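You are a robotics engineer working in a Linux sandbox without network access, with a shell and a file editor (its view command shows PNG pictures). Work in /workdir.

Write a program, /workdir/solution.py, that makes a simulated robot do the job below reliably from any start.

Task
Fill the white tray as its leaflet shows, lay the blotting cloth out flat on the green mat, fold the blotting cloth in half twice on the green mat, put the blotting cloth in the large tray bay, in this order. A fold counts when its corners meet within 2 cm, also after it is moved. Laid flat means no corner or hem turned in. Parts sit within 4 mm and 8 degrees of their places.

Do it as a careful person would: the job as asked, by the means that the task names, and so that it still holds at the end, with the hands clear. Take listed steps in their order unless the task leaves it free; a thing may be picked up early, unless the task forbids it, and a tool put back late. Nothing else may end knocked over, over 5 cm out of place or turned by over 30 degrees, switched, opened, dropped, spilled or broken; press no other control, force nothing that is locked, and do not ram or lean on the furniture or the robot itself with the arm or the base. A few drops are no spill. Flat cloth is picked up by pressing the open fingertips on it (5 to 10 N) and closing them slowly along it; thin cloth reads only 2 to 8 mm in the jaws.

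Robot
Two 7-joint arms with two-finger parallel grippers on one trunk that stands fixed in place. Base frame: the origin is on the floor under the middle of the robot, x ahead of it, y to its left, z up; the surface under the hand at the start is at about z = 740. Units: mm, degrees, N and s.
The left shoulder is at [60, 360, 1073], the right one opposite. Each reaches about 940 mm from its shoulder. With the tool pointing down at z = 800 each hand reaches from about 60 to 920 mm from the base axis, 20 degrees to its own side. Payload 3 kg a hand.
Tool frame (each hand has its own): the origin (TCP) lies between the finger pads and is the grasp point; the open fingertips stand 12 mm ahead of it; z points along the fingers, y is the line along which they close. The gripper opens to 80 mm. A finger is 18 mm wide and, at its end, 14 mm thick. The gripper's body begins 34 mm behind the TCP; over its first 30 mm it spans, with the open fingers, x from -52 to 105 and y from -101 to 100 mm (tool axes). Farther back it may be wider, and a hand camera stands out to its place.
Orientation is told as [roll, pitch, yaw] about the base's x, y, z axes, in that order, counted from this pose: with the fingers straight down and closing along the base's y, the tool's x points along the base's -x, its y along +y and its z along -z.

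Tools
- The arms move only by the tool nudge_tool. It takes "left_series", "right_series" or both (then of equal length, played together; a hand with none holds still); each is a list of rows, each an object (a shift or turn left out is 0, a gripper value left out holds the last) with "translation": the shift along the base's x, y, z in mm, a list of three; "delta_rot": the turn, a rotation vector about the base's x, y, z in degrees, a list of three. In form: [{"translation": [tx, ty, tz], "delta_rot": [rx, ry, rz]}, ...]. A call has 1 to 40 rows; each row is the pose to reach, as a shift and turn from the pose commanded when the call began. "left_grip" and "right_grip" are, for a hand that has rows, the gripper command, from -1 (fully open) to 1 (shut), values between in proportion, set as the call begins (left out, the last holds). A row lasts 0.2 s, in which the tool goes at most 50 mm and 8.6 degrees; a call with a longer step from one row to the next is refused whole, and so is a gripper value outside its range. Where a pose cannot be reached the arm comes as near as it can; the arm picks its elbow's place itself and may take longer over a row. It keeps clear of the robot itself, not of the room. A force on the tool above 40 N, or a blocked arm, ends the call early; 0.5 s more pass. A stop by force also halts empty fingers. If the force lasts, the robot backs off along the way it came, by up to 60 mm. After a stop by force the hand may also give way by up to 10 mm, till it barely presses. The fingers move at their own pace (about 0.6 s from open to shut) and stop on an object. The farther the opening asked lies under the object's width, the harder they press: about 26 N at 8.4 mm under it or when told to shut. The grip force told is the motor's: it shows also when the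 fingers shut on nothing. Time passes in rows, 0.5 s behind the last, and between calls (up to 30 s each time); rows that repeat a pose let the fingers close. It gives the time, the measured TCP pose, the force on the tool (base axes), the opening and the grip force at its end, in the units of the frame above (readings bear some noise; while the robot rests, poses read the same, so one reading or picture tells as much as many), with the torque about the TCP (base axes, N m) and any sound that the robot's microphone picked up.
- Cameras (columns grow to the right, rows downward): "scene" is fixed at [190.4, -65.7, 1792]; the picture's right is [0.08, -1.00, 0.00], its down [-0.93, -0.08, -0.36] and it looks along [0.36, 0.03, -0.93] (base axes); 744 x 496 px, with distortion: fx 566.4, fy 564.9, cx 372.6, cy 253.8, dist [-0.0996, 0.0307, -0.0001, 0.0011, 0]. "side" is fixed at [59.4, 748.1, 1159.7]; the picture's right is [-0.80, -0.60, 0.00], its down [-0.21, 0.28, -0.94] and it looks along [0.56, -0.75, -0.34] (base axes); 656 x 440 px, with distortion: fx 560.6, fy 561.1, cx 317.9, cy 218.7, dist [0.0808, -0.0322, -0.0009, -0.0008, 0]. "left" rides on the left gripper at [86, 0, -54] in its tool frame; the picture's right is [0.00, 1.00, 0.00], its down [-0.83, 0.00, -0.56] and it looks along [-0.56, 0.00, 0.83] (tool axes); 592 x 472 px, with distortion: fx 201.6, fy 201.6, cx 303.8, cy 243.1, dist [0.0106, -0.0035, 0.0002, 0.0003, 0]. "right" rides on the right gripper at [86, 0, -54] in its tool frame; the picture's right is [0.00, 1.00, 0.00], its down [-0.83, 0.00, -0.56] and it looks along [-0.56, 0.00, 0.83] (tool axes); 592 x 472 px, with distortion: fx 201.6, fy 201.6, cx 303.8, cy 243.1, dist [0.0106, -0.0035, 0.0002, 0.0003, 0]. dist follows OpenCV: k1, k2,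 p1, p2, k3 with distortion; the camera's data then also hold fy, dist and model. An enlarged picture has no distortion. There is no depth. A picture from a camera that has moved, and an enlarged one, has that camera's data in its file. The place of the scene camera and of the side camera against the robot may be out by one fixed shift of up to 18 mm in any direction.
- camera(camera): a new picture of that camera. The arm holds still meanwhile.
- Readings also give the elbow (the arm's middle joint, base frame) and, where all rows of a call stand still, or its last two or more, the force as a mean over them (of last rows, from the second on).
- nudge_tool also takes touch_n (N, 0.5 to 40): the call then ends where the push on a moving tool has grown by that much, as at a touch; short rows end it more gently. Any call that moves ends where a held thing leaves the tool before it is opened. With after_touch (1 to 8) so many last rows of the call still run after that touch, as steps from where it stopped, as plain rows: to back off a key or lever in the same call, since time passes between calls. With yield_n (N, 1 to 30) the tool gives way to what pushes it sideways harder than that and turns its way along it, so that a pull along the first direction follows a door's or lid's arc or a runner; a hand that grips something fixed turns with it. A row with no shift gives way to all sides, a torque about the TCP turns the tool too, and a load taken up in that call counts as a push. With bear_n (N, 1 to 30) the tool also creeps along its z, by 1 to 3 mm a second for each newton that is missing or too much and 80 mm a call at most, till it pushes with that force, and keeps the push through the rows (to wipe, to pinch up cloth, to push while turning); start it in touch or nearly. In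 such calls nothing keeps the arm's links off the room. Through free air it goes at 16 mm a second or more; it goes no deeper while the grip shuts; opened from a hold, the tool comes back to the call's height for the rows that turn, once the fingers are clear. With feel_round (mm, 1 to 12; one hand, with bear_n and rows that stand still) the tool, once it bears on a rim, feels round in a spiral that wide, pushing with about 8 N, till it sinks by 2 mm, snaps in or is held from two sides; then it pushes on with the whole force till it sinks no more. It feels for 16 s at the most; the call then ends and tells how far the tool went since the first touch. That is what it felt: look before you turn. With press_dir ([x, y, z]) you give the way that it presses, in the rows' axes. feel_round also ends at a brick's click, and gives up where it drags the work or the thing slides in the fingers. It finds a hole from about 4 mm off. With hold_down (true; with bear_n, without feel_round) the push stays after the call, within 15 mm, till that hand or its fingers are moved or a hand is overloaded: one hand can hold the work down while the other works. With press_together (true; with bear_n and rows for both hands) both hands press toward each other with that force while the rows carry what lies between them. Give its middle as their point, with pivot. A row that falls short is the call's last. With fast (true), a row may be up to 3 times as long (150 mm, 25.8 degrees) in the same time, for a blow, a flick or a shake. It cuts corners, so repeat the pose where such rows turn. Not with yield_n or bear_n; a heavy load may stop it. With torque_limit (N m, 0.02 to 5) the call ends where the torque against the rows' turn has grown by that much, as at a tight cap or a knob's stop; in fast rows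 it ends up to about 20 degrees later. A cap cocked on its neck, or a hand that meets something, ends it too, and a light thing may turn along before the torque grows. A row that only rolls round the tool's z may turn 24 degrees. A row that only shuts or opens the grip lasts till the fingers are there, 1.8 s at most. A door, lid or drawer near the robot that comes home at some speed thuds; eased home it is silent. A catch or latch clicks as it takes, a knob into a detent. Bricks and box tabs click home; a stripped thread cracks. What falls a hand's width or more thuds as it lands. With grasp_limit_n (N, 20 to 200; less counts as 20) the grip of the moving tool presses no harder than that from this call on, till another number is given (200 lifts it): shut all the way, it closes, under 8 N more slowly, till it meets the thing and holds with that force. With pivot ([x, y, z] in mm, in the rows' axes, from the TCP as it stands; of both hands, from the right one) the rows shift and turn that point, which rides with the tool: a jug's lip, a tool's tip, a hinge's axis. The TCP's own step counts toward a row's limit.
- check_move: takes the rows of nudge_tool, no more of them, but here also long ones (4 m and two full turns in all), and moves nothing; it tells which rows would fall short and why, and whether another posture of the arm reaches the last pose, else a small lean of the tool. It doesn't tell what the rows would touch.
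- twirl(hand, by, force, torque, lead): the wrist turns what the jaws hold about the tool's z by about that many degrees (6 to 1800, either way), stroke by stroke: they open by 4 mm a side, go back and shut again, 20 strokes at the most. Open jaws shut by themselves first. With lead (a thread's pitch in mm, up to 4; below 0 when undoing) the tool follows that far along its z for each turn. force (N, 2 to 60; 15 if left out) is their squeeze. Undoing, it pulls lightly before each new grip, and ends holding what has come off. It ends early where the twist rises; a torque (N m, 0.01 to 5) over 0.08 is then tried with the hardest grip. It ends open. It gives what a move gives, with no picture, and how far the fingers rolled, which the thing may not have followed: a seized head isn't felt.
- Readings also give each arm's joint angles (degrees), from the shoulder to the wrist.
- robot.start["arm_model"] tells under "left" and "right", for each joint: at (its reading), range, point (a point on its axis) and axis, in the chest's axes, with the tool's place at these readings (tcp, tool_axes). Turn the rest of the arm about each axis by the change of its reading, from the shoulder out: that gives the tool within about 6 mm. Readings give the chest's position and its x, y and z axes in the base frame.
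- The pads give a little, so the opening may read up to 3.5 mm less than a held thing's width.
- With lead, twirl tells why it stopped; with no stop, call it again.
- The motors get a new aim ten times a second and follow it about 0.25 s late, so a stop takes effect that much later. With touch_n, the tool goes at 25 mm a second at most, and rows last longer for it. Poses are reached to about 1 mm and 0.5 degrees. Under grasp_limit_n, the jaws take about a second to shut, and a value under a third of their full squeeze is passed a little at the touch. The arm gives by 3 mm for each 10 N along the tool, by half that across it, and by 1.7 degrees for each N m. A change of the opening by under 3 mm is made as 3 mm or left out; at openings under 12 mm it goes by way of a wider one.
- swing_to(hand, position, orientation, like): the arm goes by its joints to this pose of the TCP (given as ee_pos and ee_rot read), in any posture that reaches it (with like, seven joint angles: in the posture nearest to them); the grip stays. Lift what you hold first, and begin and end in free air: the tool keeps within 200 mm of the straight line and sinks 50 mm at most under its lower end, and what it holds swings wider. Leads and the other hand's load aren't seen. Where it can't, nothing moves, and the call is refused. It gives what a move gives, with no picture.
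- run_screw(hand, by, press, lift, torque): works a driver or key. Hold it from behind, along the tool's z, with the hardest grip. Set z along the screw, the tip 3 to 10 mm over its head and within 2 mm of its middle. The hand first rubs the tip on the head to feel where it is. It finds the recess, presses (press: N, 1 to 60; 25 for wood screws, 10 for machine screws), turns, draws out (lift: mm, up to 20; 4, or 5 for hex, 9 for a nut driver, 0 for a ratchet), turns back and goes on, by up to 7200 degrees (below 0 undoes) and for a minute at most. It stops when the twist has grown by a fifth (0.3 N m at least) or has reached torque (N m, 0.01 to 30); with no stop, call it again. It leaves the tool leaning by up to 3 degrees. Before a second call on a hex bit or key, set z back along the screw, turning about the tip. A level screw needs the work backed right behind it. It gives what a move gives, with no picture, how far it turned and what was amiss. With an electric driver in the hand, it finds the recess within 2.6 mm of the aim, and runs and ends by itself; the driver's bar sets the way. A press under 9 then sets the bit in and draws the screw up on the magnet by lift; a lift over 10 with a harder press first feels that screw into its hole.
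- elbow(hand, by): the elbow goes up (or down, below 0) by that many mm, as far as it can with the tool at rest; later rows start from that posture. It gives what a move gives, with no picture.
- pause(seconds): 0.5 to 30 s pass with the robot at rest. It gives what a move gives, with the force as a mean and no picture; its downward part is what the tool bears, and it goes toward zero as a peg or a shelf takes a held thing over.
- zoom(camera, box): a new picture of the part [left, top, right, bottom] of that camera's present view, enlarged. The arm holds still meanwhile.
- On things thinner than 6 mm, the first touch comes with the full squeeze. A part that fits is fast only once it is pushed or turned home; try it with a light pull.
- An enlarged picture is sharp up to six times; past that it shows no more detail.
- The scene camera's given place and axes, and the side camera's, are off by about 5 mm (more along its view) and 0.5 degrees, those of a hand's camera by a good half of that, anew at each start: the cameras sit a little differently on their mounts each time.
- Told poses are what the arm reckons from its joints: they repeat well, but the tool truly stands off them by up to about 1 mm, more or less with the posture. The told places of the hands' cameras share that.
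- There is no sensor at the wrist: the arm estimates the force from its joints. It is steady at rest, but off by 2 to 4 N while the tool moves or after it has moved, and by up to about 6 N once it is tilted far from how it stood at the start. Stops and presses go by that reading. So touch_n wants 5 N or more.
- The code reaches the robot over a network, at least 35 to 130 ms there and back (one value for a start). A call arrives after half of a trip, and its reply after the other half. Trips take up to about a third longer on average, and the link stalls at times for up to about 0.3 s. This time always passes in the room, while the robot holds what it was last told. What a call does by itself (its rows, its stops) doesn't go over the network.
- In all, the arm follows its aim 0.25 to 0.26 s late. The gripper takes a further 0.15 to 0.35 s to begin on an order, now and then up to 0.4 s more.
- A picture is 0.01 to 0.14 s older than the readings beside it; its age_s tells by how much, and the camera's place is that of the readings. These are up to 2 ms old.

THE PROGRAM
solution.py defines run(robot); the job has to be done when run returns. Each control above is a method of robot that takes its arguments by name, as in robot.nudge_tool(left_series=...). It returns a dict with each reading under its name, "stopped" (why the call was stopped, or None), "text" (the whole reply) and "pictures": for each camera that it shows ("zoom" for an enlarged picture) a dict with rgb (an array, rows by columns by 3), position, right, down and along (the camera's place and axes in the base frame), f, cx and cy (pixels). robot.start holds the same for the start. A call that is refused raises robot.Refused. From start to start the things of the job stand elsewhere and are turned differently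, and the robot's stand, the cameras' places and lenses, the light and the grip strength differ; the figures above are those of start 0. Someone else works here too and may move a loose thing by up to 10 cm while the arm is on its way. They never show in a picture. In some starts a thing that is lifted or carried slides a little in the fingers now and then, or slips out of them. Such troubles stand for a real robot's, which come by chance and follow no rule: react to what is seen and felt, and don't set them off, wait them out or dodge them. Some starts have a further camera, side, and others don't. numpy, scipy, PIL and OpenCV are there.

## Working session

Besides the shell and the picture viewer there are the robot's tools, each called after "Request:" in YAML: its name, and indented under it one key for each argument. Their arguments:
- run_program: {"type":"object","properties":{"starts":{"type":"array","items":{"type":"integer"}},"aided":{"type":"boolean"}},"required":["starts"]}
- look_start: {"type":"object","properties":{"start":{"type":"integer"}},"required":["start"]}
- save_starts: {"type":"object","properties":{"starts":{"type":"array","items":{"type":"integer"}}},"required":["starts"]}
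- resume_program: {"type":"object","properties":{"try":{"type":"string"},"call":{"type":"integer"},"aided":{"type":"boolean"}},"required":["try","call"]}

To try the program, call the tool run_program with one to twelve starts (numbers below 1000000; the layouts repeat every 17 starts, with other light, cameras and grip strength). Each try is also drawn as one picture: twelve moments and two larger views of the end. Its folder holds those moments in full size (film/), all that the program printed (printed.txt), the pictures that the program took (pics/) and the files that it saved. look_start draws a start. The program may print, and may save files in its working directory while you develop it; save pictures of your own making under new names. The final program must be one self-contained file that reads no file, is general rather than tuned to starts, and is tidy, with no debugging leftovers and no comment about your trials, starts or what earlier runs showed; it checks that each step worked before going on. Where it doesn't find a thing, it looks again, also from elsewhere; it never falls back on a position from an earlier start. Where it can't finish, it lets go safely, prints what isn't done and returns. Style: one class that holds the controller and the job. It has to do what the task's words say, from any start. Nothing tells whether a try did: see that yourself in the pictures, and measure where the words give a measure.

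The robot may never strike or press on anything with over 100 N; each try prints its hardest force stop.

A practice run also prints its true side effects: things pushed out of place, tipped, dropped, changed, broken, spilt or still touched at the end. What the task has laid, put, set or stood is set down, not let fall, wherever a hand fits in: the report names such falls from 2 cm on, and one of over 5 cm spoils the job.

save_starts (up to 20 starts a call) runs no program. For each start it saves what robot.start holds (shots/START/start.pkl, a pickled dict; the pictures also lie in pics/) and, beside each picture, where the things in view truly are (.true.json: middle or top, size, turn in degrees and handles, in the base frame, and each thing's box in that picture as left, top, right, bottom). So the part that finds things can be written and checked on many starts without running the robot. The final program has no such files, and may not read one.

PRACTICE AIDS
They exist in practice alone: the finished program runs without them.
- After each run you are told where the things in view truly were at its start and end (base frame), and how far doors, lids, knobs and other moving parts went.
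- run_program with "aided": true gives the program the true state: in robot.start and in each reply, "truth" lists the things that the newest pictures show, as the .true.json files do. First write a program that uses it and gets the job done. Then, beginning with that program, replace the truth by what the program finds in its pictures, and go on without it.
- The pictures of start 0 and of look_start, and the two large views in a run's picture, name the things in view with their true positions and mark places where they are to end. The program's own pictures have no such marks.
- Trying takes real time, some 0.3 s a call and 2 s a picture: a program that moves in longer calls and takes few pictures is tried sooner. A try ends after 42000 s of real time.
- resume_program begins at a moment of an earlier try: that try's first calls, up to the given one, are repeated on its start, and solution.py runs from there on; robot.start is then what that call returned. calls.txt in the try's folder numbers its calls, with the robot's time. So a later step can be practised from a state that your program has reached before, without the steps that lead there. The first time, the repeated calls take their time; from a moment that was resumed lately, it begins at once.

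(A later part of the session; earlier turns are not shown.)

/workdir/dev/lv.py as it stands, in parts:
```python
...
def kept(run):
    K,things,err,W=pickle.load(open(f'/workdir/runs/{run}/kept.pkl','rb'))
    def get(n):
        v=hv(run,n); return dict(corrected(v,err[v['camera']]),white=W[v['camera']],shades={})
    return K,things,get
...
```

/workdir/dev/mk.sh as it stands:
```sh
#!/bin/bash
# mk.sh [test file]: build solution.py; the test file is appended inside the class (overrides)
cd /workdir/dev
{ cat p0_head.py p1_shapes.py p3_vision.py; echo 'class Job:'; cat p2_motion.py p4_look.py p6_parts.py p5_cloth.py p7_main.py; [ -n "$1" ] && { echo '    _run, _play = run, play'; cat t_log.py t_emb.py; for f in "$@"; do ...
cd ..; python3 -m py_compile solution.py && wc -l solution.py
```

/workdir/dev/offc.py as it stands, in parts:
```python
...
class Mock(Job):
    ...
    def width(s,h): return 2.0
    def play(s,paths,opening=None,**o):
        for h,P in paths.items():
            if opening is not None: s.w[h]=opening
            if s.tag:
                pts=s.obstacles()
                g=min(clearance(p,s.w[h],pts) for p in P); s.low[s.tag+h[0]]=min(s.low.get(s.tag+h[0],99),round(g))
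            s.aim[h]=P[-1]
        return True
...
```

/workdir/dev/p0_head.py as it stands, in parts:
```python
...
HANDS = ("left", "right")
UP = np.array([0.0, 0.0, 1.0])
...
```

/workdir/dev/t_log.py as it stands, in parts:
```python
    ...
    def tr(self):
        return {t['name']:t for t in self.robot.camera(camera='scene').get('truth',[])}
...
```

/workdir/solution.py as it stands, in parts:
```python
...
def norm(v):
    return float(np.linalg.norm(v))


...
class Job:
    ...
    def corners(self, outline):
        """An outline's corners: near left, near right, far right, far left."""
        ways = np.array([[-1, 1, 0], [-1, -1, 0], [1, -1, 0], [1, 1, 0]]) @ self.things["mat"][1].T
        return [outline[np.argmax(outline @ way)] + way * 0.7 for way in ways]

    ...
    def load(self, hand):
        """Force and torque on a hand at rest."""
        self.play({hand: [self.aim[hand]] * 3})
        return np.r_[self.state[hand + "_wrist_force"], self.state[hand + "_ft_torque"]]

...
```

```bash
cd /workdir; cat dev/p4_look.py; for f in t_log t_rep t_key t_v4 t_s2 t_all t_emb; do echo "## $f"; cat dev/$f.py | cut -c1-220; done
```

```text
    # ---------------------------------------------------------------- looking

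    def view(self, camera, picture):
        """A picture with its camera's place, corrected as far as that is known."""
        rgb = picture["rgb"].astype(np.float32)
        view = corrected({
            "camera": camera, "rgb": rgb, "white": self.white.get(camera, np.full(3, rgb.mean())),
            "hidden": np.zeros(rgb.shape[:2], bool), "shades": {},
            "told": (np.array(picture["position"]), np.c_[picture["right"], picture["down"], picture["along"]]),
            "mount": self.pose(camera)[1] if camera in HANDS else np.eye(3),
            "lens": np.zeros(5) if picture.get("dist") is None else picture["dist"],
            "focal": np.array([picture["f"], picture.get("fy") or picture["f"]]),
            "centre": np.array([picture["cx"], picture["cy"]])}, self.errors[camera])
        if camera not in HANDS:
            return view
        boxes, pose = gripper_boxes(self.width(camera)), self.pose(camera)
        finger = np.array([corner for box in boxes[:3] for corner in product(*box.T)])
        view["hidden"][int(project(view, carry(pose, boxes[3, 1] * [1, 0, 1]))[1]):] = True
        return hiding(view, [carry(pose, finger * [1, side, 1]) for side in (1, -1)])

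    def look(self, camera):
        return self.view(camera, self.robot.camera(camera=camera)["pictures"][camera])

    def zoom(self, middle, half, tiles=1):
        """Enlarged scene pictures that together show the bench within half of the middle."""
        scene = self.view("scene", self.overview)
        size = np.array(scene["rgb"].shape[1::-1])
        corners = project(scene, at_height(middle, BENCH) + rectangle(*np.multiply(half, [2, 2]), 10, step=50)[:, :3])
        low, high = corners.min(axis=0).clip(0, size - 40), corners.max(axis=0).clip(40, size)
        views, part = [], (high - low) / tiles
        for place in product(range(tiles), repeat=2):
            box = np.r_[(low + part * place - 4).clip(0), (low + part * place + part + 4).clip(0, size)]
            reply = self.robot.zoom(camera="scene", box=box.astype(int).tolist())
            views.append(self.view("scene", reply["pictures"]["zoom"]))
        return views

    def look_from(self, hand, point, yaw=0.0):
        """A picture from a hand whose fingertips stand at that point."""
        self.park([other(hand)])
        self.travel({hand: self.tips(hand, point, yaw)}, opening=80)
        return self.look(hand)

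    def look_at(self, point):
        hand = "left" if point[1] > -20 else "right"
        return self.look_from(hand, at_height(point, BENCH + 170) - [60, 0, 0])

    def calibrate(self):
        """Find mat and tray, and from views of both work out how each camera sits and tints."""
        for aside in (290, 170, 420, 290):
            self.park()
            self.errors = {camera: np.zeros(6) for camera in self.errors}
            self.overview = self.robot.camera(camera="scene")["pictures"]["scene"]
            scene = [self.view("scene", self.overview)]
            told = search(scene, "mat", np.array([550, -200, BENCH]), (280, 550), range(-4, 5))[1]
            told = fit(scene, "mat", told, (12, 6, 3, 2), leeway=(20, 0, 0))[0]
            middle, views = np.array([np.clip(told[0] - 20, 450, 560), told[1], BENCH]), []
            for hand, y, yaws in (("left", aside + 20, (0, -90, -170)), ("right", 130, (0, 90, 170))):
                views += [self.look_from(hand, middle + [0, y, 228], yaw) for yaw in yaws]
            self.park()
            mat = fit(views[3:], "mat", search(views[3:4], "mat", at_height(told, BENCH), 50, range(-2, 3))[1])
            self.errors["scene"][:3] = mat[0] - told
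            beside = mat[0] + [-20, aside, 0]
            views += self.zoom(mat[0], 240) + self.zoom(beside, 250)
            errors, poses = fit_cameras(views, {"mat": mat}, self.errors)
            chosen = views[0], views[3], views[-1]
            poses["tray"] = max((search([corrected(view, errors[view["camera"]])], "tray", beside, 160, range(0, 360, 2))
                                 for view in chosen), key=lambda found: found[0])[1]
            errors, poses = fit_cameras(views, poses, errors)
            chosen = [corrected(view, errors[view["camera"]]) for view in chosen]
            if all(agreement([view], "tray", poses["tray"]) > 0.68 for view in chosen):
                floor = carry(poses["tray"], rectangle(100, 100, TRAY_FLOOR, BAY)[:, :3])
                for view in chosen:
                    colours = sample(view["rgb"], project(view, floor)[None])[0]
                    self.white[view["camera"]] = np.nanmedian(colours, axis=0) * BENCH_TO_TRAY
                self.errors, self.things, self.tray_home = errors, poses, poses["tray"]
                return
        raise Unfinished("the mat and the tray were not found")

    def may_lie(self, thing, points):
        """Where a thing is to be sought: the leaflet behind the tray, all else in front of the leaflet."""
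        ahead = local(self.things["mat"], points)
        if thing == "tray":
            return ahead[..., 0] < 250
        if thing == "leaflet":
            return (ahead[..., 0] > 170) & (ahead[..., 1] > 250) & (beyond_tray(self.things["tray"], points) > 15)
        return local(self.things["leaflet"], points)[..., 0] < 10

    def sightings(self, thing):
        """Ever wider looks for a thing, each giving its pose or None."""
        known, allowed = self.things.get(thing), partial(self.may_lie, thing)
        level = [0, 0, 8 * (thing == "brush")]
        if known is not None:
            yield find(self.scene, thing, known[0], 25, heading(known[1][:, 0]))
        if thing != "cup":
            yield find(self.scene, thing, carry(self.things["mat"], WORK_MIDDLE) + level, WORK_HALF, allowed=allowed)
        if known is not None:
            yield find([self.look_at(known[0])], thing, known[0], 25)
        for spot in carry(self.things["mat"], [[170, 570, 0], [170, 330, 0], [0, 500, 0], [50, 100, 0]]):
            yield find([self.look_at(spot)], thing, spot + level, 200, allowed=allowed)

    def survey(self, *names):
        """Take new pictures of the bench and find these things anew."""
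        self.park()
        self.scene = self.zoom(carry(self.things["mat"], WORK_MIDDLE), WORK_HALF, tiles=2)
        for thing in names:
            pose = next((pose for pose in self.sightings(thing) if pose is not None), None)
            if pose is None:
                raise Unfinished(f"the {thing} was not found")
            self.remember(thing, pose)

    def remember(self, thing, pose):
        """Note a thing's pose; what has been put in the tray goes with it."""
        tray = self.things["tray"]
        if thing == "tray":
            if norm(pose[0] - tray[0]) > 15:
                self.tray_home = pose
            for part in self.filled:
                self.things[part] = chain(pose, chain(inverse(tray), self.things[part]))
        if thing in ("tray", "plate", "cup"):
            raised = thing != "tray" and beyond_tray(tray, pose[0]) == 0
            pose = placed(*pose[0][:2], heading(pose[1][:, 0]), BENCH + TRAY_FLOOR * raised)
        self.things[thing] = pose

    def still_there(self, view, thing):
        """Take a thing's pose from a hand's view; False if it is not where it was thought to be."""
        before = self.things[thing]
        if thing == "tray":
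            cloth = cv2.dilate((shade(view, "teal") > 0.35).astype(np.uint8), np.ones((3, 3), np.uint8))
            view = hiding(view, [carry(self.things[part], SOLIDS[part]) for part in ("plate", "cup")])
            view["hidden"] |= cloth > 0
        pose = fit([view], thing, before, leeway=(0.3 * (thing == "tray"), 0, 0))
        if thing in ("plate", "cup") and agreement([view], thing, pose) < 0.62:
            pose = fit([view], thing, pose, (8, 5, 2.5, 1.5), leeway=(4, 6, 6) if thing == "plate" else (3, 0, 0))
        if agreement([view], thing, pose) < 0.42:
            pose = find([view], thing, before[0], 125, heading(before[1][:, 0]), partial(self.may_lie, thing))
            if pose is None:
                raise Unfinished(f"the {thing} was lost from sight")
        self.remember(thing, pose)
        return norm((pose[0] - before[0])[:2]) < 7

    def measure_brush(self):
        """The brush may rest on other things: views from two sides give its height and slope."""
        pose = self.things["brush"]
        hand = "left" if pose[0][1] > -20 else "right"
        side = 1 if hand == "left" else -1
        foot = at_height(carry(pose, [-25, 0, 0]), BENCH)
        aside = 140 * side * (side * pose[1][0, 0] * pose[1][1, 0] > 0.2)
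        views = [self.look_from(hand, foot + [-60, aside, 100]), self.look_from(hand, foot + [-15, 0, 140], -90 * side)]
        for reaches in ((14, 8, 4, 2), (4, 2, 1.5)):
            pose = tip_first(views, fit(views + self.scene, "brush", pose, reaches, leeway=(12, 0, 6)))
        if min(agreement([view], "brush", pose) for view in views) < 0.4:
            raise Unfinished("the brush was lost from sight")
        self.things["brush"] = pose

    def see_cloth(self, middle=None):
        """The cloth's outline, sought near the middle if one is given and else on the whole bench."""
        self.park()
        outline = None if middle is None else cloth_outline(self.zoom(middle, 210), middle, 260)
        if outline is None or np.abs(outline - middle).max() > 200:
            self.survey("tray")
            middle = carry(self.things["mat"], WORK_MIDDLE)
            outline = cloth_outline(self.scene, middle, WORK_HALF)
        for spot in carry(self.things["mat"], [[0, 550, 0], [0, 0, 0], [0, 280, 0]]):
            if outline is None:
                outline = cloth_outline([self.look_at(spot)], spot, 260)
        if outline is None:
            raise Unfinished("the cloth was not found")
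        self.cloth = outline
        return outline

    def corners(self, outline):
        """An outline's corners: near left, near right, far right, far left."""
        ways = np.array([[-1, 1, 0], [-1, -1, 0], [1, -1, 0], [1, 1, 0]]) @ self.things["mat"][1].T
        return [outline[np.argmax(outline @ way)] + way * 0.7 for way in ways]

    def edge_point(self, point, outward):
        """Where a finger's width of the cloth ends, going outward along a line through the point."""
        offsets = self.cloth - point
        return point + outward * (offsets[np.abs(offsets @ np.cross(UP, outward)) < 10] @ outward).max()

    def check_cloth(self, hand):
        """Make sure with a hand's camera that the cloth's edges near that hand are where they were."""
        view, outline = self.look(hand), self.cloth + UP
        inward = np.cross(UP, np.roll(outline, -8, axis=0) - np.roll(outline, 8, axis=0))
        inward /= np.linalg.norm(inward, axis=1, keepdims=True) + 1e-9
        inside, outside = (sample(shade(view, "teal"), project(view, outline + k * inward)[None])[0] for k in (6, -6))
        seen = np.isfinite(inside - outside) & (np.linalg.norm((outline - view["place"])[:, :2], axis=1) < 100)
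        share = ((inside - outside)[seen] > 0.15).mean() if seen.any() else 1.0
        if share < 0.75: print('cloth share', round(share, 2))
        if share < 0.5:
            raise Unfinished("the cloth has been moved")
## t_log
    NM={'tray':'build-up tray','plate':'welled mixing plate','cup':'rinsing cup','brush':'build-up brush','rest':'wooden brush rest','cloth':'blotting cloth'}
    def tr(self):
        return {t['name']:t for t in self.robot.camera(camera='scene').get('truth',[])}
    def wrap_log(self,name,f):
        g=getattr(self,name)
        def w(*a,**k):
            r=g(*a,**k); m=f(r,*a,**k)
            if m: print(m)
            return r
        setattr(self,name,w)
    def log_parts(self):
        np.set_printoptions(suppress=True,precision=1)
        def err(t):
            T=self.tr().get(self.NM[t]); p=self.things[t]
            return None if T is None else (local(p,T['centre'])-[0,0,{'plate':7.5,'cup':25}.get(t,0)]).round(1).tolist()
        self.wrap_log('measure_brush',lambda r:(e:=err('brush')) and norm(e)>1.3 and f"mb {e}")
        self.wrap_log('rake',lambda r,t,*a:f"rake {t} {r}")
        self.wrap_log('plan',lambda r,t,p:f"plan {t} none" if r is None else t=='brush' and f"plan {r[0][0]} s{-(r[2][0]-[0,0,8])@r[2][1][:,0]:.0f} lean{yaw_and_lean(r[1][1])[1].round().tolist()}")
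        def off(r,t):
            p=chain(inverse(self.things['tray']),self.things[t])[0]-PLACES[t]
            return (1.5<norm(p[:2])<30) and f"off {t} {p.round(1).tolist()} err {err(t)}"
        self.wrap_log('misplaced',off)
    def end_parts(self):
        T=self.tr(); tr=T['build-up tray']; tr=placed(*tr['centre'][:2],tr['yaw'])
        print('END',[(local(tr,T[self.NM[k]]['centre'])-PLACES[k]-[0,0,{'plate':7.5,'cup':25}.get(k,0)]).round().astype(int).tolist() for k in PLACES if self.NM[k] in T],self.state['time_s'])
    def rep(self,tag):
        """truth of the cloth after see_cloth"""
        import pickle
        t=self.tr().get('blotting cloth'); C=np.array(t['own_corners'],float); D=np.linalg.norm(C[:,None]-C,axis=2); K=np.array(self.corners(self.cloth))
        self.kept=getattr(self,'kept',[])+[(tag,self.cloth,t)]; pickle.dump((self.kept,self.things,self.errors,self.white),open('kept.pkl','wb')); pickle.dump({k:getattr(self,k) for k in ('things','errors','white','overv
        I=lambda a:str(np.round(a).astype(int).tolist()).replace(' ','')
        seen=I([norm(K[i]-K[i-1]) for i in range(4)])
        if tag=='flat': print(tag,t['lies_open'],seen,round(area(self.cloth)/270**2,3),'z',t['top_z'])
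        elif tag=='strip': print(tag,I(C[0]-C[3]) if D[0,3]<D[0,1] else I(C[0]-C[1]),I(C[1]-C[2]) if D[0,3]<D[0,1] else I(C[3]-C[2]),seen)
        else: print(tag,round(D.max()),I(C-[*C.mean(0)[:2],BENCH]),seen,t['top_z'])
## t_rep
    def rep(self,tag):
        import pickle
        t=self.tr().get('blotting cloth'); K=np.array(self.corners(self.cloth))
        I=lambda a:str(np.round(a).astype(int).tolist()).replace(' ','')
        self.kept=getattr(self,'kept',[])+[(tag,self.cloth,t)]; pickle.dump((self.kept,self.things,self.errors,self.white),open('kept.pkl','wb')); pickle.dump({k:getattr(self,k) for k in ('things','errors','white','overv
        seen=I([norm(K[i]-K[(i+1)%4]) for i in range(4)])
        if t is None: return print('S',tag,seen)
        C=np.array(t['own_corners'],float); D=np.linalg.norm(C[:,None]-C,axis=2)
        if self.stage==0:
            print('S',tag,t['lies_open'],round(area(self.cloth)/270**2,3),I([corner_angle(self.cloth,c) for c in K]),'z',t['top_z'])
            self.order=[int(np.argmin(np.linalg.norm(C-K[i],axis=1))) for i in (2,1,0,3)]
        elif self.stage==1:
            C=C[self.order]; print('S',tag,I(C[1]-C[0]),I(C[2]-C[3]),seen)
        else:
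            C=C[self.order]; print('S',tag,'GAP',round(D.max()),I(C[1:]-C[0]),seen,t['top_z'])
    def stage_log(self):
        s=self._cs(); self.rep(s); return s
    def play(self,paths,opening=None,**o):
        r=self._play(paths,opening,**o)
        if not r and 'touch_n' not in o:
            import inspect
            print('STOP',[f.function for f in inspect.stack()[1:4] if f.function not in('move','shift','w','run','<module>')][:2],str(self.state['stopped'])[68:80] or self.state['stopped'],end=' ')
        return r
## t_key
    def number(self):
        K={3: [513, 176, 1011, 484, -234, 1058], 8: [438, 296, 1016, 531, -174, 1058], 5: [598, 326, 1000, 521, -88, 998], 9: [516, 347, 1014, 587, -160, 1014], 2: [485, 308, 1066, 596, -225, 1064], 11: [582, 326, 1066, 
        me=np.r_[self.robot.start['left_ee_pos'],self.robot.start['right_ee_pos']]
        return min(K,key=lambda k:norm(me-K[k]))
## t_v4
    def sub(self,tag,hand='right'):
        if tag=='0': return print('over',self.over,'w',self.width(hand),end=' ')
        if tag in('lo','un'): return
        if tag=='sh': return print('P',self.pitch,CORNER_DEPTH,'w',self.width(hand),'z',round(lowest(self.pose(hand),0)[0]-BENCH,1),end=' ')
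        r=self.robot.camera(camera=hand); t={t['name']:t for t in r.get('truth',[])}.get('blotting cloth') or self.tr().get('blotting cloth')
        if t is None: return
        C=np.array(t['own_corners'],float)[self.order]
        I=lambda a:str(np.round(a).astype(int).tolist()).replace(' ','')
        if tag=='rel': return print(tag,I(C[2:]-C[0])[1:-1],end=' | ')
        p,r=self.pose(hand); D=np.linalg.norm(C[:,None]-C,axis=2).max()
        L=(C-carry((p,r),[0,0,TIP]))@r*[1,1,-1]
        print(tag,round(D),I(L)[1:-1] if tag=='up' else '',end=' | ')
    def again(self):
        c=self.corners(self.cloth); mid=np.mean(c,axis=0)+[25,15,0]; yaw=self.take_corner('right')
        touch,end=mid+toward(yaw)*100,mid-toward(yaw)*(95-CORNER_DEPTH)
        over=self.tips('right',at_height(touch,BENCH+PACKET_HANG+79),yaw,0,toward(yaw)[:2]*self.pitch)
        self.carry_cloth([{'right':p} for p in self.between('right',self.aim['right'],over,ease(np.arange(1,11)/10))])
        self.lay_packet('right',yaw,touch,end); self.see_cloth(self.cloth_place()); self.rep('again')
        print('  moved',(np.mean(self.corners(self.cloth),axis=0)-mid)[:2].round())
    def run(self):
        import traceback
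        global CORNER_DEPTH
        i=[0,1,2,3,5,7,9,10,12,13,14,15].index(self.number()); self.over=[-4,-8][i//2%2]; self.pitch=[0,-12][i%2]; CORNER_DEPTH=[24.,28.][i//4%2]
        self.wrap_log('shortfall',lambda r,*a:r and print('short',r,end=' '))
        try:
            self.calibrate(); self.survey('tray','leaflet','rest',*PLACES); self.see_cloth()
            for self.stage,step in enumerate((self.spread_cloth,self.fold_across,self.fold_over,self.put_away)):
                if self.stage==3: self.again(); self.pitch=-12-self.pitch
                step(); self.see_cloth(carry(self.things["tray"], [*BAY, 0]) if self.stage == 3 else self.cloth_place()); self.rep(self.cloth_stage())
                if self.cloth_stage()==0 and self.stage<2: return
            print('  moved',(local(self.things['tray'],np.mean(self.corners(self.cloth),axis=0))[:2]-BAY).round())
        except Exception as e:
            print(traceback.format_exc()[-400:] if not isinstance(e,Unfinished) else e)
## t_s2
    def run(self):
        np.set_printoptions(suppress=True,precision=1,linewidth=200)
        def log(tag):
            t=self.tr().get('blotting cloth')
            print(tag,self.state['time_s'],[(self.width(h),self.state[h+'_finger_force']) for h in HANDS],t and t['own_corners'],self.state.get('stopped'))
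        for h in HANDS:
            self.play({h:[(self.aim[h][0]+UP*0.2,self.aim[h][1])]},38,grasp_limit_n=200); print(self.state['text'][-200:].replace('\n',' | ')[-120:])
        log('l')
        self.play({h:[self.aim[h]] for h in HANDS},0); log(0)
        self.play({h:[self.aim[h]] for h in HANDS}); log(1)
        for h in HANDS: self.robot.camera(camera=h)
## t_all
    def rep(self,tag):
        import pickle
        t=self.tr().get('blotting cloth'); K=np.array(self.corners(self.cloth))
        I=lambda a:str(np.round(a).astype(int).tolist()).replace(' ','')
        self.kept=getattr(self,'kept',[])+[(tag,self.cloth,t)]; pickle.dump((self.kept,self.things,self.errors,self.white),open('kept.pkl','wb')); pickle.dump({k:getattr(self,k) for k in ('things','errors','white','overv
        seen=I([norm(K[i]-K[(i+1)%4]) for i in range(4)])
        if t is None: return print('S',tag,seen)
        C=np.array(t['own_corners'],float); D=np.linalg.norm(C[:,None]-C,axis=2)
        if self.stage==0:
            print('S',tag,t['lies_open'],round(area(self.cloth)/270**2,3),I([corner_angle(self.cloth,c) for c in K]),'z',t['top_z'])
            self.order=[int(np.argmin(np.linalg.norm(C-K[i],axis=1))) for i in (2,1,0,3)]
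        elif self.stage==1:
            C=C[self.order]; print('S',tag,I(C[1]-C[0]),I(C[2]-C[3]),seen)
        else:
            C=C[self.order]; print('S',tag,'GAP',round(D.max()),I(C[1:]-C[0]),seen,t['top_z'])
    def stage_log(self):
        s=self._cs(); self.rep(s); return s
    def play(self,paths,opening=None,**o):
        r=self._play(paths,opening,**o)
        if not r and 'touch_n' not in o:
            import inspect
            print('STOP',[f.function for f in inspect.stack()[1:5] if f.function not in('move','shift','w')],str(self.state['stopped'])[:40],self.state['time_s'])
        return r
    def run(self):
        import traceback
        self.log_parts()
        self._cs=self.cloth_stage; self.cloth_stage=self.stage_log
        try: self._run()
        except Exception as e: print(traceback.format_exc()[-500:])
        self.end_parts()
## t_emb
    def restore(self):
        import pickle,base64,zlib
        S=pickle.loads(zlib.decompress(base64.b64decode(b'eJxrYJnKwsEABrFTaqdo9LCVZGTmpReD2cy5iSVTesTySnMLKvXik/OLUvVyS3NKMhOLihIrp/TwxBelJufnFZcUlSaXTJk8pYcVrHJKD3teCkTJ5CneDK1TnBmTprRPCZqi4c3ozdw6JYOjhzWlpLIgFaSFKc1iSm
        self.overview=self.robot.camera(camera='scene')['pictures']['scene']
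        self.__dict__.update(min(S,key=lambda d:norm(np.subtract(d['key'],self.overview['position']))))
```

```bash
cd /workdir; sed -n 68,125p runs/057_start12/calls.txt | cut -c1-170; echo; cat runs/064_start12/printed.txt | cut -c1-330
```

```text
68 148.8 s nudge_tool
69 152.0 s nudge_tool
70 152.1 s zoom
71 152.3 s camera
72 155.4 s nudge_tool
73 160.0 s nudge_tool
74 160.2 s camera
75 160.3 s camera
76 162.5 s nudge_tool
77 168.1 s nudge_tool
78 168.9 s nudge_tool
79 176.0 s nudge_tool
80 177.6 s nudge_tool
81 179.5 s nudge_tool
82 184.2 s nudge_tool
83 184.4 s zoom
84 184.6 s camera
85 188.8 s nudge_tool
86 188.9 s camera
87 190.3 s nudge_tool
88 191.5 s nudge_tool
89 192.9 s nudge_tool
90 194.1 s nudge_tool
91 195.9 s nudge_tool
92 196.8 s nudge_tool
93 197.6 s nudge_tool
94 205.4 s nudge_tool
95 207.2 s nudge_tool
96 208.7 s nudge_tool
97 209.9 s nudge_tool
98 211.4 s nudge_tool
99 212.9 s nudge_tool
100 214.6 s nudge_tool
101 214.7 s camera
102 216.6 s nudge_tool
103 219.2 s nudge_tool
104 220.7 s nudge_tool
105 222.4 s nudge_tool
106 223.9 s nudge_tool
107 224.9 s nudge_tool
108 226.1 s nudge_tool
109 227.8 s nudge_tool
110 229.7 s nudge_tool
111 232.3 s nudge_tool
112 233.3 s nudge_tool
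113 235.2 s nudge_tool
114 236.8 s nudge_tool
115 237.8 s nudge_tool
116 239.0 s nudge_tool
117 240.6 s nudge_tool
118 244.2 s nudge_tool
119 245.9 s swing_to
120 246.2 s zoom
121 246.4 s camera
122 251.0 s nudge_tool
123 251.1 s camera
124 252.1 s nudge_tool
125 252.9 s nudge_tool

0] | chest position: [-0.3, 0.1, 1073.1] | chest axes: [[1.0, 0.0, 0.0004], [0.0, 1.0, -0.0002], [-0.0004, 0.0002, 1.0]]
0] | chest position: [-0.3, 0.1, 1073.1] | chest axes: [[1.0, 0.0, 0.0004], [0.0, 1.0, -0.0002], [-0.0004, 0.0002, 1.0]]
l 164.1 [(37.8, 0.2), (38.2, 0.1)] [[406.0, -400.0, 741.0], [677.0, -381.0, 742.0], [650.0, -106.0, 741.0], [384.0, -135.0, 747.0]] None
0 169.8 [(2.2, 7.1), (2.9, 5.1)] [[426.0, -404.0, 741.0], [647.0, -388.0, 742.0], [639.0, -110.0, 741.0], [401.0, -133.0, 746.0]] None
1 170.8 [(2.2, 7.1), (2.9, 4.5)] [[426.0, -404.0, 741.0], [647.0, -388.0, 742.0], [639.0, -110.0, 741.0], [401.0, -133.0, 746.0]] None
```

```bash
cd /workdir; cat > dev/t_s2.py <<'E'
    def run(self):
        np.set_printoptions(suppress=True,precision=1,linewidth=200)
        def log(tag):
            t=self.tr().get('blotting cloth')
            print(tag,self.state['time_s'],[(self.width(h),self.state[h+'_finger_force']) for h in HANDS],t and t['own_corners'],self.state.get('stopped'))
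        for h in HANDS: self.aim[h]=(self.aim[h][0]*[1,1,0]+[0,0,self.aim[h][0][2]],self.aim[h][1])
        log('a')
        self.play({h:[(self.aim[h][0]+UP*z,self.aim[h][1]) for z in (0,0,0,0,0,.3,.6,1,1.5,2)] for h in HANDS},0); log(0)
        self.play({h:[self.aim[h]] for h in HANDS}); log(1)
        for h in HANDS: self.robot.camera(camera=h)
E
bash dev/mk.sh dev/t_s2.py
```

```text
1553 solution.py
```

Request:
resume_program:
  try: "runs/057_start12"
  call: 76
  aided: true

```text
start 12: the program ran to its end; ended at 171 s after 7 calls; force stops 0; side effects: bu cloth is still touched; picture: runs/065_start12/film.png
truly, at the start (base frame, mm): build-up tray middle [508.0, 62.0, 752.0], turned 163.0 degrees; welled mixing plate middle [711.0, 270.0, 747.0], turned 176.0 degrees; rinsing cup middle [763.0, 403.0, 765.0], turned -57.0 degrees; build-up brush middle [771.0, 117.0, 763.0], turned -108.0 degrees; blotting cloth middle [500.0, 361.0, 743.0], its own corners [[359.0, 408.0, 741.0], [371.0, 277.0, 741.0], [625.0, 253.0, 741.0], [578.0, 286.0, 752.0]], 60% lying open; green mat top [555.0, -205.0, 740.0], turned -90.0 degrees; large tray bay top [492.0, 10.0, 744.0], turned 163.0 degrees; incisor section middle [801.0, -136.0, 763.0], turned -90.0 degrees; premolar die middle [800.0, -94.0, 760.0], turned -90.0 degrees; molar die middle [800.0, -178.0, 760.0], turned -90.0 degrees; premolar section middle [800.0, -53.0, 762.0], turned -90.0 degrees; single molar section middle [845.0, -136.0, 762.0], turned -90.0 degrees; canine die middle [845.0, -94.0, 760.0], turned -90.0 degrees; canine section middle [845.0, -178.0, 763.0], turned -90.0 degrees; double molar section middle [845.0, -52.0, 762.0], turned -90.0 degrees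; die rack middle [845.0, -115.0, 753.0], turned -90.0 degrees
truly, at the end (base frame, mm): build-up tray middle [508.0, 80.0, 752.0], turned 173.0 degrees; welled mixing plate middle [711.0, 270.0, 747.0], turned 176.0 degrees; rinsing cup middle [763.0, 403.0, 765.0], turned -57.0 degrees; build-up brush middle [771.0, 117.0, 763.0], turned -108.0 degrees; blotting cloth middle [530.0, -257.0, 742.0], its own corners [[427.0, -404.0, 741.0], [645.0, -389.0, 742.0], [639.0, -111.0, 741.0], [401.0, -134.0, 746.0]], 86% lying open; green mat top [555.0, -205.0, 740.0], turned -90.0 degrees; large tray bay top [502.0, 27.0, 744.0], turned 173.0 degrees; ball nut middle [635.0, -443.0, 752.0], turned -90.0 degrees; joint cover middle [702.0, -443.0, 747.0], turned -90.0 degrees; upper articulator frame middle [697.0, -510.0, 745.0], turned -90.0 degrees; ball nut middle [635.0, -577.0, 752.0], turned -90.0 degrees; joint cover middle [702.0, -577.0, 747.0], turned -90.0 degrees; incisor section middle [801.0, -136.0, 763.0], turned -90.0 degrees; premolar die middle [800.0, -94.0, 760.0], turned -90.0 degrees; molar die middle [800.0, -178.0, 760.0], turned -90.0 degrees; premolar section middle [800.0, -53.0, 762.0], turned -90.0 degrees
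a 162.5 [(37.8, 0.4), (38.2, 0.1)] [[406.0, -400.0, 741.0], [677.0, -381.0, 742.0], [650.0, -106.0, 741.0], [384.0, -135.0, 747.0]] None
0 170.0 [(2.2, 6.0), (2.5, 3.6)] [[427.0, -404.0, 741.0], [645.0, -389.0, 742.0], [639.0, -111.0, 741.0], [401.0, -134.0, 746.0]] None
1 171.0 [(2.2, 7.0), (2.5, 4.1)] [[427.0, -404.0, 741.0], [645.0, -389.0, 742.0], [639.0, -111.0, 741.0], [401.0, -134.0, 746.0]] None
```

```bash
cd /workdir; cat > dev/t_s2.py <<'E'
    def run(self):
        np.set_printoptions(suppress=True,precision=1,linewidth=200)
        def log(tag):
            t=self.tr().get('blotting cloth')
            print(tag,self.state['time_s'],[(self.width(h),self.state[h+'_finger_force']) for h in HANDS],t and t['own_corners'],self.state.get('stopped'))
        print([self.state[h+'_wrist_force'] for h in HANDS],[self.state[h+'_ee_pos'] for h in HANDS])
        for w in (32,26,20,14,10,6,2):
            self.play({h:[self.aim[h]] for h in HANDS},w); log(w)
        self.play({h:[self.aim[h]] for h in HANDS},0); log(0); print(self.state['text'][:400])
        for h in HANDS: self.robot.camera(camera=h)
E
bash dev/mk.sh dev/t_s2.py
```

```text
1553 solution.py
```

Request:
resume_program:
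  try: "runs/057_start12"
  call: 76
  aided: true

```text
start 12: the program ran to its end; ended at 175 s after 18 calls; force stops 0; side effects: bu cloth is still touched; picture: runs/066_start12/film.png
truly, at the start (base frame, mm): build-up tray middle [508.0, 62.0, 752.0], turned 163.0 degrees; welled mixing plate middle [711.0, 270.0, 747.0], turned 176.0 degrees; rinsing cup middle [763.0, 403.0, 765.0], turned -57.0 degrees; build-up brush middle [771.0, 117.0, 763.0], turned -108.0 degrees; blotting cloth middle [500.0, 361.0, 743.0], its own corners [[359.0, 408.0, 741.0], [371.0, 277.0, 741.0], [625.0, 253.0, 741.0], [578.0, 286.0, 752.0]], 60% lying open; green mat top [555.0, -205.0, 740.0], turned -90.0 degrees; large tray bay top [492.0, 10.0, 744.0], turned 163.0 degrees; incisor section middle [801.0, -136.0, 763.0], turned -90.0 degrees; premolar die middle [800.0, -94.0, 760.0], turned -90.0 degrees; molar die middle [800.0, -178.0, 760.0], turned -90.0 degrees; premolar section middle [800.0, -53.0, 762.0], turned -90.0 degrees; single molar section middle [845.0, -136.0, 762.0], turned -90.0 degrees; canine die middle [845.0, -94.0, 760.0], turned -90.0 degrees; canine section middle [845.0, -178.0, 763.0], turned -90.0 degrees; double molar section middle [845.0, -52.0, 762.0], turned -90.0 degrees; die rack middle [845.0, -115.0, 753.0], turned -90.0 degrees
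truly, at the end (base frame, mm): build-up tray middle [508.0, 80.0, 752.0], turned 173.0 degrees; welled mixing plate middle [711.0, 270.0, 747.0], turned 176.0 degrees; rinsing cup middle [763.0, 403.0, 765.0], turned -57.0 degrees; build-up brush middle [771.0, 117.0, 763.0], turned -108.0 degrees; blotting cloth middle [531.0, -257.0, 742.0], its own corners [[428.0, -406.0, 741.0], [641.0, -388.0, 742.0], [640.0, -110.0, 741.0], [399.0, -136.0, 747.0]], 86% lying open; green mat top [555.0, -205.0, 740.0], turned -90.0 degrees; large tray bay top [502.0, 27.0, 744.0], turned 173.0 degrees; ball nut middle [635.0, -443.0, 752.0], turned -90.0 degrees; joint cover middle [702.0, -443.0, 747.0], turned -90.0 degrees; upper articulator frame middle [697.0, -510.0, 745.0], turned -90.0 degrees; ball nut middle [635.0, -577.0, 752.0], turned -90.0 degrees; joint cover middle [702.0, -577.0, 747.0], turned -90.0 degrees; incisor section middle [801.0, -136.0, 763.0], turned -90.0 degrees; premolar die middle [800.0, -94.0, 760.0], turned -90.0 degrees; molar die middle [800.0, -178.0, 760.0], turned -90.0 degrees; premolar section middle [800.0, -53.0, 762.0], turned -90.0 degrees
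[[1.2, 0.4, 7.9], [-3.8, 0.2, 11.3]] [[520.0, -130.0, 752.7], [545.8, -376.7, 753.5]]
32 163.7 [(30.2, 1.4), (30.6, 1.1)] [[410.0, -401.0, 741.0], [675.0, -382.0, 742.0], [650.0, -105.0, 741.0], [387.0, -133.0, 746.0]] None
26 165.2 [(24.8, 0.8), (25.6, 1.6)] [[413.0, -401.0, 741.0], [672.0, -382.0, 742.0], [647.0, -106.0, 741.0], [390.0, -134.0, 747.0]] None
20 167.1 [(19.1, 0.7), (19.4, 0.3)] [[417.0, -403.0, 741.0], [670.0, -384.0, 742.0], [645.0, -107.0, 741.0], [393.0, -135.0, 747.0]] None
14 168.9 [(13.0, 0.1), (12.6, 0.6)] [[419.0, -403.0, 741.0], [665.0, -385.0, 743.0], [642.0, -108.0, 741.0], [396.0, -135.0, 746.0]] None
10 170.2 [(9.4, 1.3), (10.4, 2.6)] [[421.0, -403.0, 741.0], [665.0, -384.0, 742.0], [640.0, -107.0, 741.0], [397.0, -134.0, 746.0]] None
6 171.5 [(5.0, 2.2), (6.8, 4.7)] [[423.0, -403.0, 741.0], [659.0, -385.0, 742.0], [638.0, -108.0, 741.0], [399.0, -134.0, 746.0]] None
2 173.3 [(2.5, 1.3), (1.8, 22.8)] [[427.0, -405.0, 741.0], [639.0, -389.0, 742.0], [639.0, -112.0, 741.0], [399.0, -136.0, 747.0]] stopped in row 1 (right hand): the held thing left the tool; the commanded pose is now the measured one
0 174.8 [(2.2, 22.7), (1.8, 23.1)] [[428.0, -406.0, 741.0], [641.0, -388.0, 742.0], [640.0, -110.0, 741.0], [399.0, -136.0, 747.0]] None
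time_s: 174.8
left_ee_pos: [520.0, -130.6, 752.9]
left_ee_rot: [0.1, -0.1, -84.1]
left_wrist_force: [0.9, -0.8, 1.3]
left_mean force: [0.82, -0.69, 1.29]
left_ft_torque: [-0.02, 0.03, -0.05]
left_width: 2.2
left_finger_force: 22.7
left_joint angles: [22.0, 53.6, 27.9, 93.8, -34.7, 41.5, -17.3]
left_elbow: [321.0, 212.9, 1202.0]
right_ee_pos: [546.0, -376.4, 754.1]
right_ee_rot: [0.0, 0.1, 95.7]
ri
```

```bash
cd /workdir
cat > dev/midv.py <<'E'
import sys,pickle,glob,numpy as np
sys.path.insert(0,'/workdir')
import solution as S
np.set_printoptions(suppress=True,precision=1,linewidth=200)
for r in sys.argv[1:]:
  for d in sorted(glob.glob(f'/workdir/runs/{r}_start*'),key=lambda s:int(s.split('start')[1])):
    try: kept,things,_,_=pickle.load(open(d+'/kept.pkl','rb'))
    except Exception as e: continue
    J=S.Job.__new__(S.Job); J.things=things
    for i,(tag,out,t) in enumerate(kept):
        if tag==1 and t:
            J.cloth=out; K=np.array(J.corners(out)); C=np.array(t['own_corners'],float)
            C=C[[int(np.argmin(np.linalg.norm(C-k,axis=1))) for k in K]]
            e=(K-C)[:,0]
            nx=''
            if i+1<len(kept) and kept[i+1][2]:
                C2=np.array(kept[i+1][2]['own_corners'],float); C0=np.array(t['own_corners'],float); o=[int(np.argmin(np.linalg.norm(C0-k,axis=1))) for k in K]; C2=C2[o]
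                nx=f'fold L {(C2[0]-C2[3])[:2]} R {(C2[1]-C2[2])[:2]}'
            print(d[-11:],'ex',e,'z',C[:,2]-740,'mid L %.1f R %.1f'%((e[0]+e[3])/2,(e[1]+e[2])/2),'len',np.linalg.norm(C[3]-C[0]).round(),np.linalg.norm(C[2]-C[1]).round(),nx)
            break
E
python3 dev/midv.py 051 052 057
```

```text
/051_start0 ex [ 0.7  1.   1.3 -0.1] z [3. 1. 1. 1.] mid L 0.3 R 1.1 len 271.0 272.0 fold L [-2. -7.] R [2. 6.]
/051_start1 ex [ 0.8  0.  -1.1  0.4] z [4. 1. 1. 1.] mid L 0.6 R -0.5 len 272.0 272.0 fold L [-1. -4.] R [0. 5.]
/051_start2 ex [1.5 0.4 0.7 2. ] z [5. 1. 1. 1.] mid L 1.7 R 0.5 len 269.0 272.0 fold L [-4. -3.] R [-1.  4.]
/051_start3 ex [1.8 0.3 0.5 0.7] z [5. 1. 1. 1.] mid L 1.3 R 0.4 len 272.0 270.0 fold L [-3. -5.] R [-3.  5.]
/051_start5 ex [0.9 1.4 2.  0.2] z [2. 1. 1. 1.] mid L 0.6 R 1.7 len 274.0 271.0 fold L [-1. -8.] R [0. 3.]
/051_start9 ex [1.2 2.5 1.1 0.5] z [4. 1. 1. 1.] mid L 0.9 R 1.8 len 273.0 273.0 fold L [-2. -6.] R [0. 3.]
051_start10 ex [ 2.2 -1.3 -2.1 -1.4] z [8. 1. 1. 1.] mid L 0.4 R -1.7 len 266.0 272.0 fold L [-3. -6.] R [1. 3.]
051_start12 ex [1.3 5.3 5.6 2.3] z [1. 1. 2. 1.] mid L 1.8 R 5.4 len 273.0 272.0 fold L [-2.  4.] R [-51.  -7.]
051_start13 ex [ 0.1  1.6  1.1 -0.7] z [5. 1. 1. 1.] mid L -0.3 R 1.4 len 271.0 270.0 fold L [-1. -8.] R [0. 6.]
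051_start14 ex [-0.2 -1.9 -2.9  0.2] z [2. 1. 1. 2.] mid L -0.0 R -2.4 len 275.0 274.0 fold L [-3. -8.] R [3. 0.]
051_start15 ex [ 1.6  2.4  2.4 -0.2] z [3. 1. 1. 1.] mid L 0.7 R 2.4 len 266.0 273.0 fold L [-2. -7.] R [1. 3.]
/052_start0 ex [ 1.8  1.7  0.8 -0.3] z [9. 1. 1. 1.] mid L 0.8 R 1.3 len 269.0 270.0 fold L [-2. -8.] R [1. 5.]
/052_start1 ex [ 0.2 -1.3 -1.5  1. ] z [4. 1. 1. 1.] mid L 0.6 R -1.4 len 262.0 269.0 fold L [-5. -5.] R [-1.  2.]
/052_start2 ex [ 1.7 -0.3  0.3  0.4] z [6. 1. 1. 1.] mid L 1.1 R 0.0 len 270.0 271.0 fold L [-2. -7.] R [-1.  5.]
/052_start5 ex [0.2 1.6 2.4 1.2] z [2. 1. 1. 1.] mid L 0.7 R 2.0 len 267.0 269.0 fold L [-2. -7.] R [1. 5.]
/052_start7 ex [-0.3  0.9  2.2  0.6] z [7. 1. 1. 1.] mid L 0.1 R 1.5 len 271.0 271.0 fold L [-13. -11.] R [-1.  1.]
/052_start9 ex [1.9 2.9 1.5 1.4] z [1. 1. 1. 1.] mid L 1.6 R 2.2 len 271.0 273.0 fold L [-4. -7.] R [0. 5.]
052_start10 ex [ 2.6 -1.7 -0.6  2.5] z [7. 1. 1. 1.] mid L 2.6 R -1.1 len 263.0 270.0 fold L [-6. -7.] R [2. 2.]
052_start12 ex [2.5 4.5 4.8 1.7] z [8. 1. 1. 1.] mid L 2.1 R 4.6 len 266.0 273.0 fold L [-1. -6.] R [2. 3.]
052_start14 ex [ 1.7 -3.  -3.5  0.5] z [9. 1. 1. 1.] mid L 1.1 R -3.2 len 266.0 271.0 fold L [-1. -8.] R [1. 2.]
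052_start15 ex [1.2 3.  2.9 1.1] z [2. 1. 1. 1.] mid L 1.1 R 3.0 len 271.0 271.0 fold L [-4. -8.] R [1. 4.]
/057_start0 ex [ 1.1  0.9  1.1 -1. ] z [5. 1. 1. 1.] mid L 0.0 R 1.0 len 267.0 270.0 fold L [-1. -6.] R [2. 5.]
/057_start1 ex [ 0.9  1.3 -0.2 -0.9] z [10.  1.  1.  1.] mid L -0.0 R 0.5 len 266.0 271.0 fold L [ 0. -9.] R [1. 3.]
/057_start3 ex [ 1.2  0.6 -0.5  0.2] z [3. 1. 1. 1.] mid L 0.7 R 0.0 len 268.0 272.0 fold L [-12. -11.] R [1. 2.]
/057_start5 ex [1.3 2.8 3.  1. ] z [2. 1. 1. 1.] mid L 1.1 R 2.9 len 268.0 270.0 fold L [-1. -6.] R [1. 4.]
/057_start7 ex [-0.6 -0.3  0.7 -0.3] z [5. 1. 1. 1.] mid L -0.5 R 0.2 len 272.0 272.0 fold L [-12. -10.] R [0. 2.]
/057_start9 ex [1.3 1.7 2.  0.8] z [7. 1. 1. 1.] mid L 1.0 R 1.8 len 270.0 272.0 fold L [-3. -7.] R [1. 4.]
057_start10 ex [ 1.  -2.8 -1.3  2.4] z [2. 1. 1. 1.] mid L 1.7 R -2.0 len 262.0 269.0 fold L [-7. -9.] R [-1.  2.]
057_start12 ex [1.8 4.3 5.9 2.5] z [7. 1. 2. 1.] mid L 2.2 R 5.1 len 268.0 271.0 fold L [-2.  4.] R [-23.  11.]
057_start13 ex [ 0.3  1.3  1.2 -0.3] z [2. 1. 1. 1.] mid L 0.0 R 1.3 len 268.0 271.0 fold L [-3. -7.] R [1. 0.]
057_start14 ex [ 2.  -2.9 -3.3 -0.1] z [5. 1. 1. 1.] mid L 0.9 R -3.1 len 266.0 272.0 fold L [-2. -5.] R [0. 4.]
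057_start15 ex [0.5 3.  2.9 0.4] z [3. 1. 1. 1.] mid L 0.5 R 3.0 len 271.0 271.0 fold L [-7. -8.] R [1. 2.]
```

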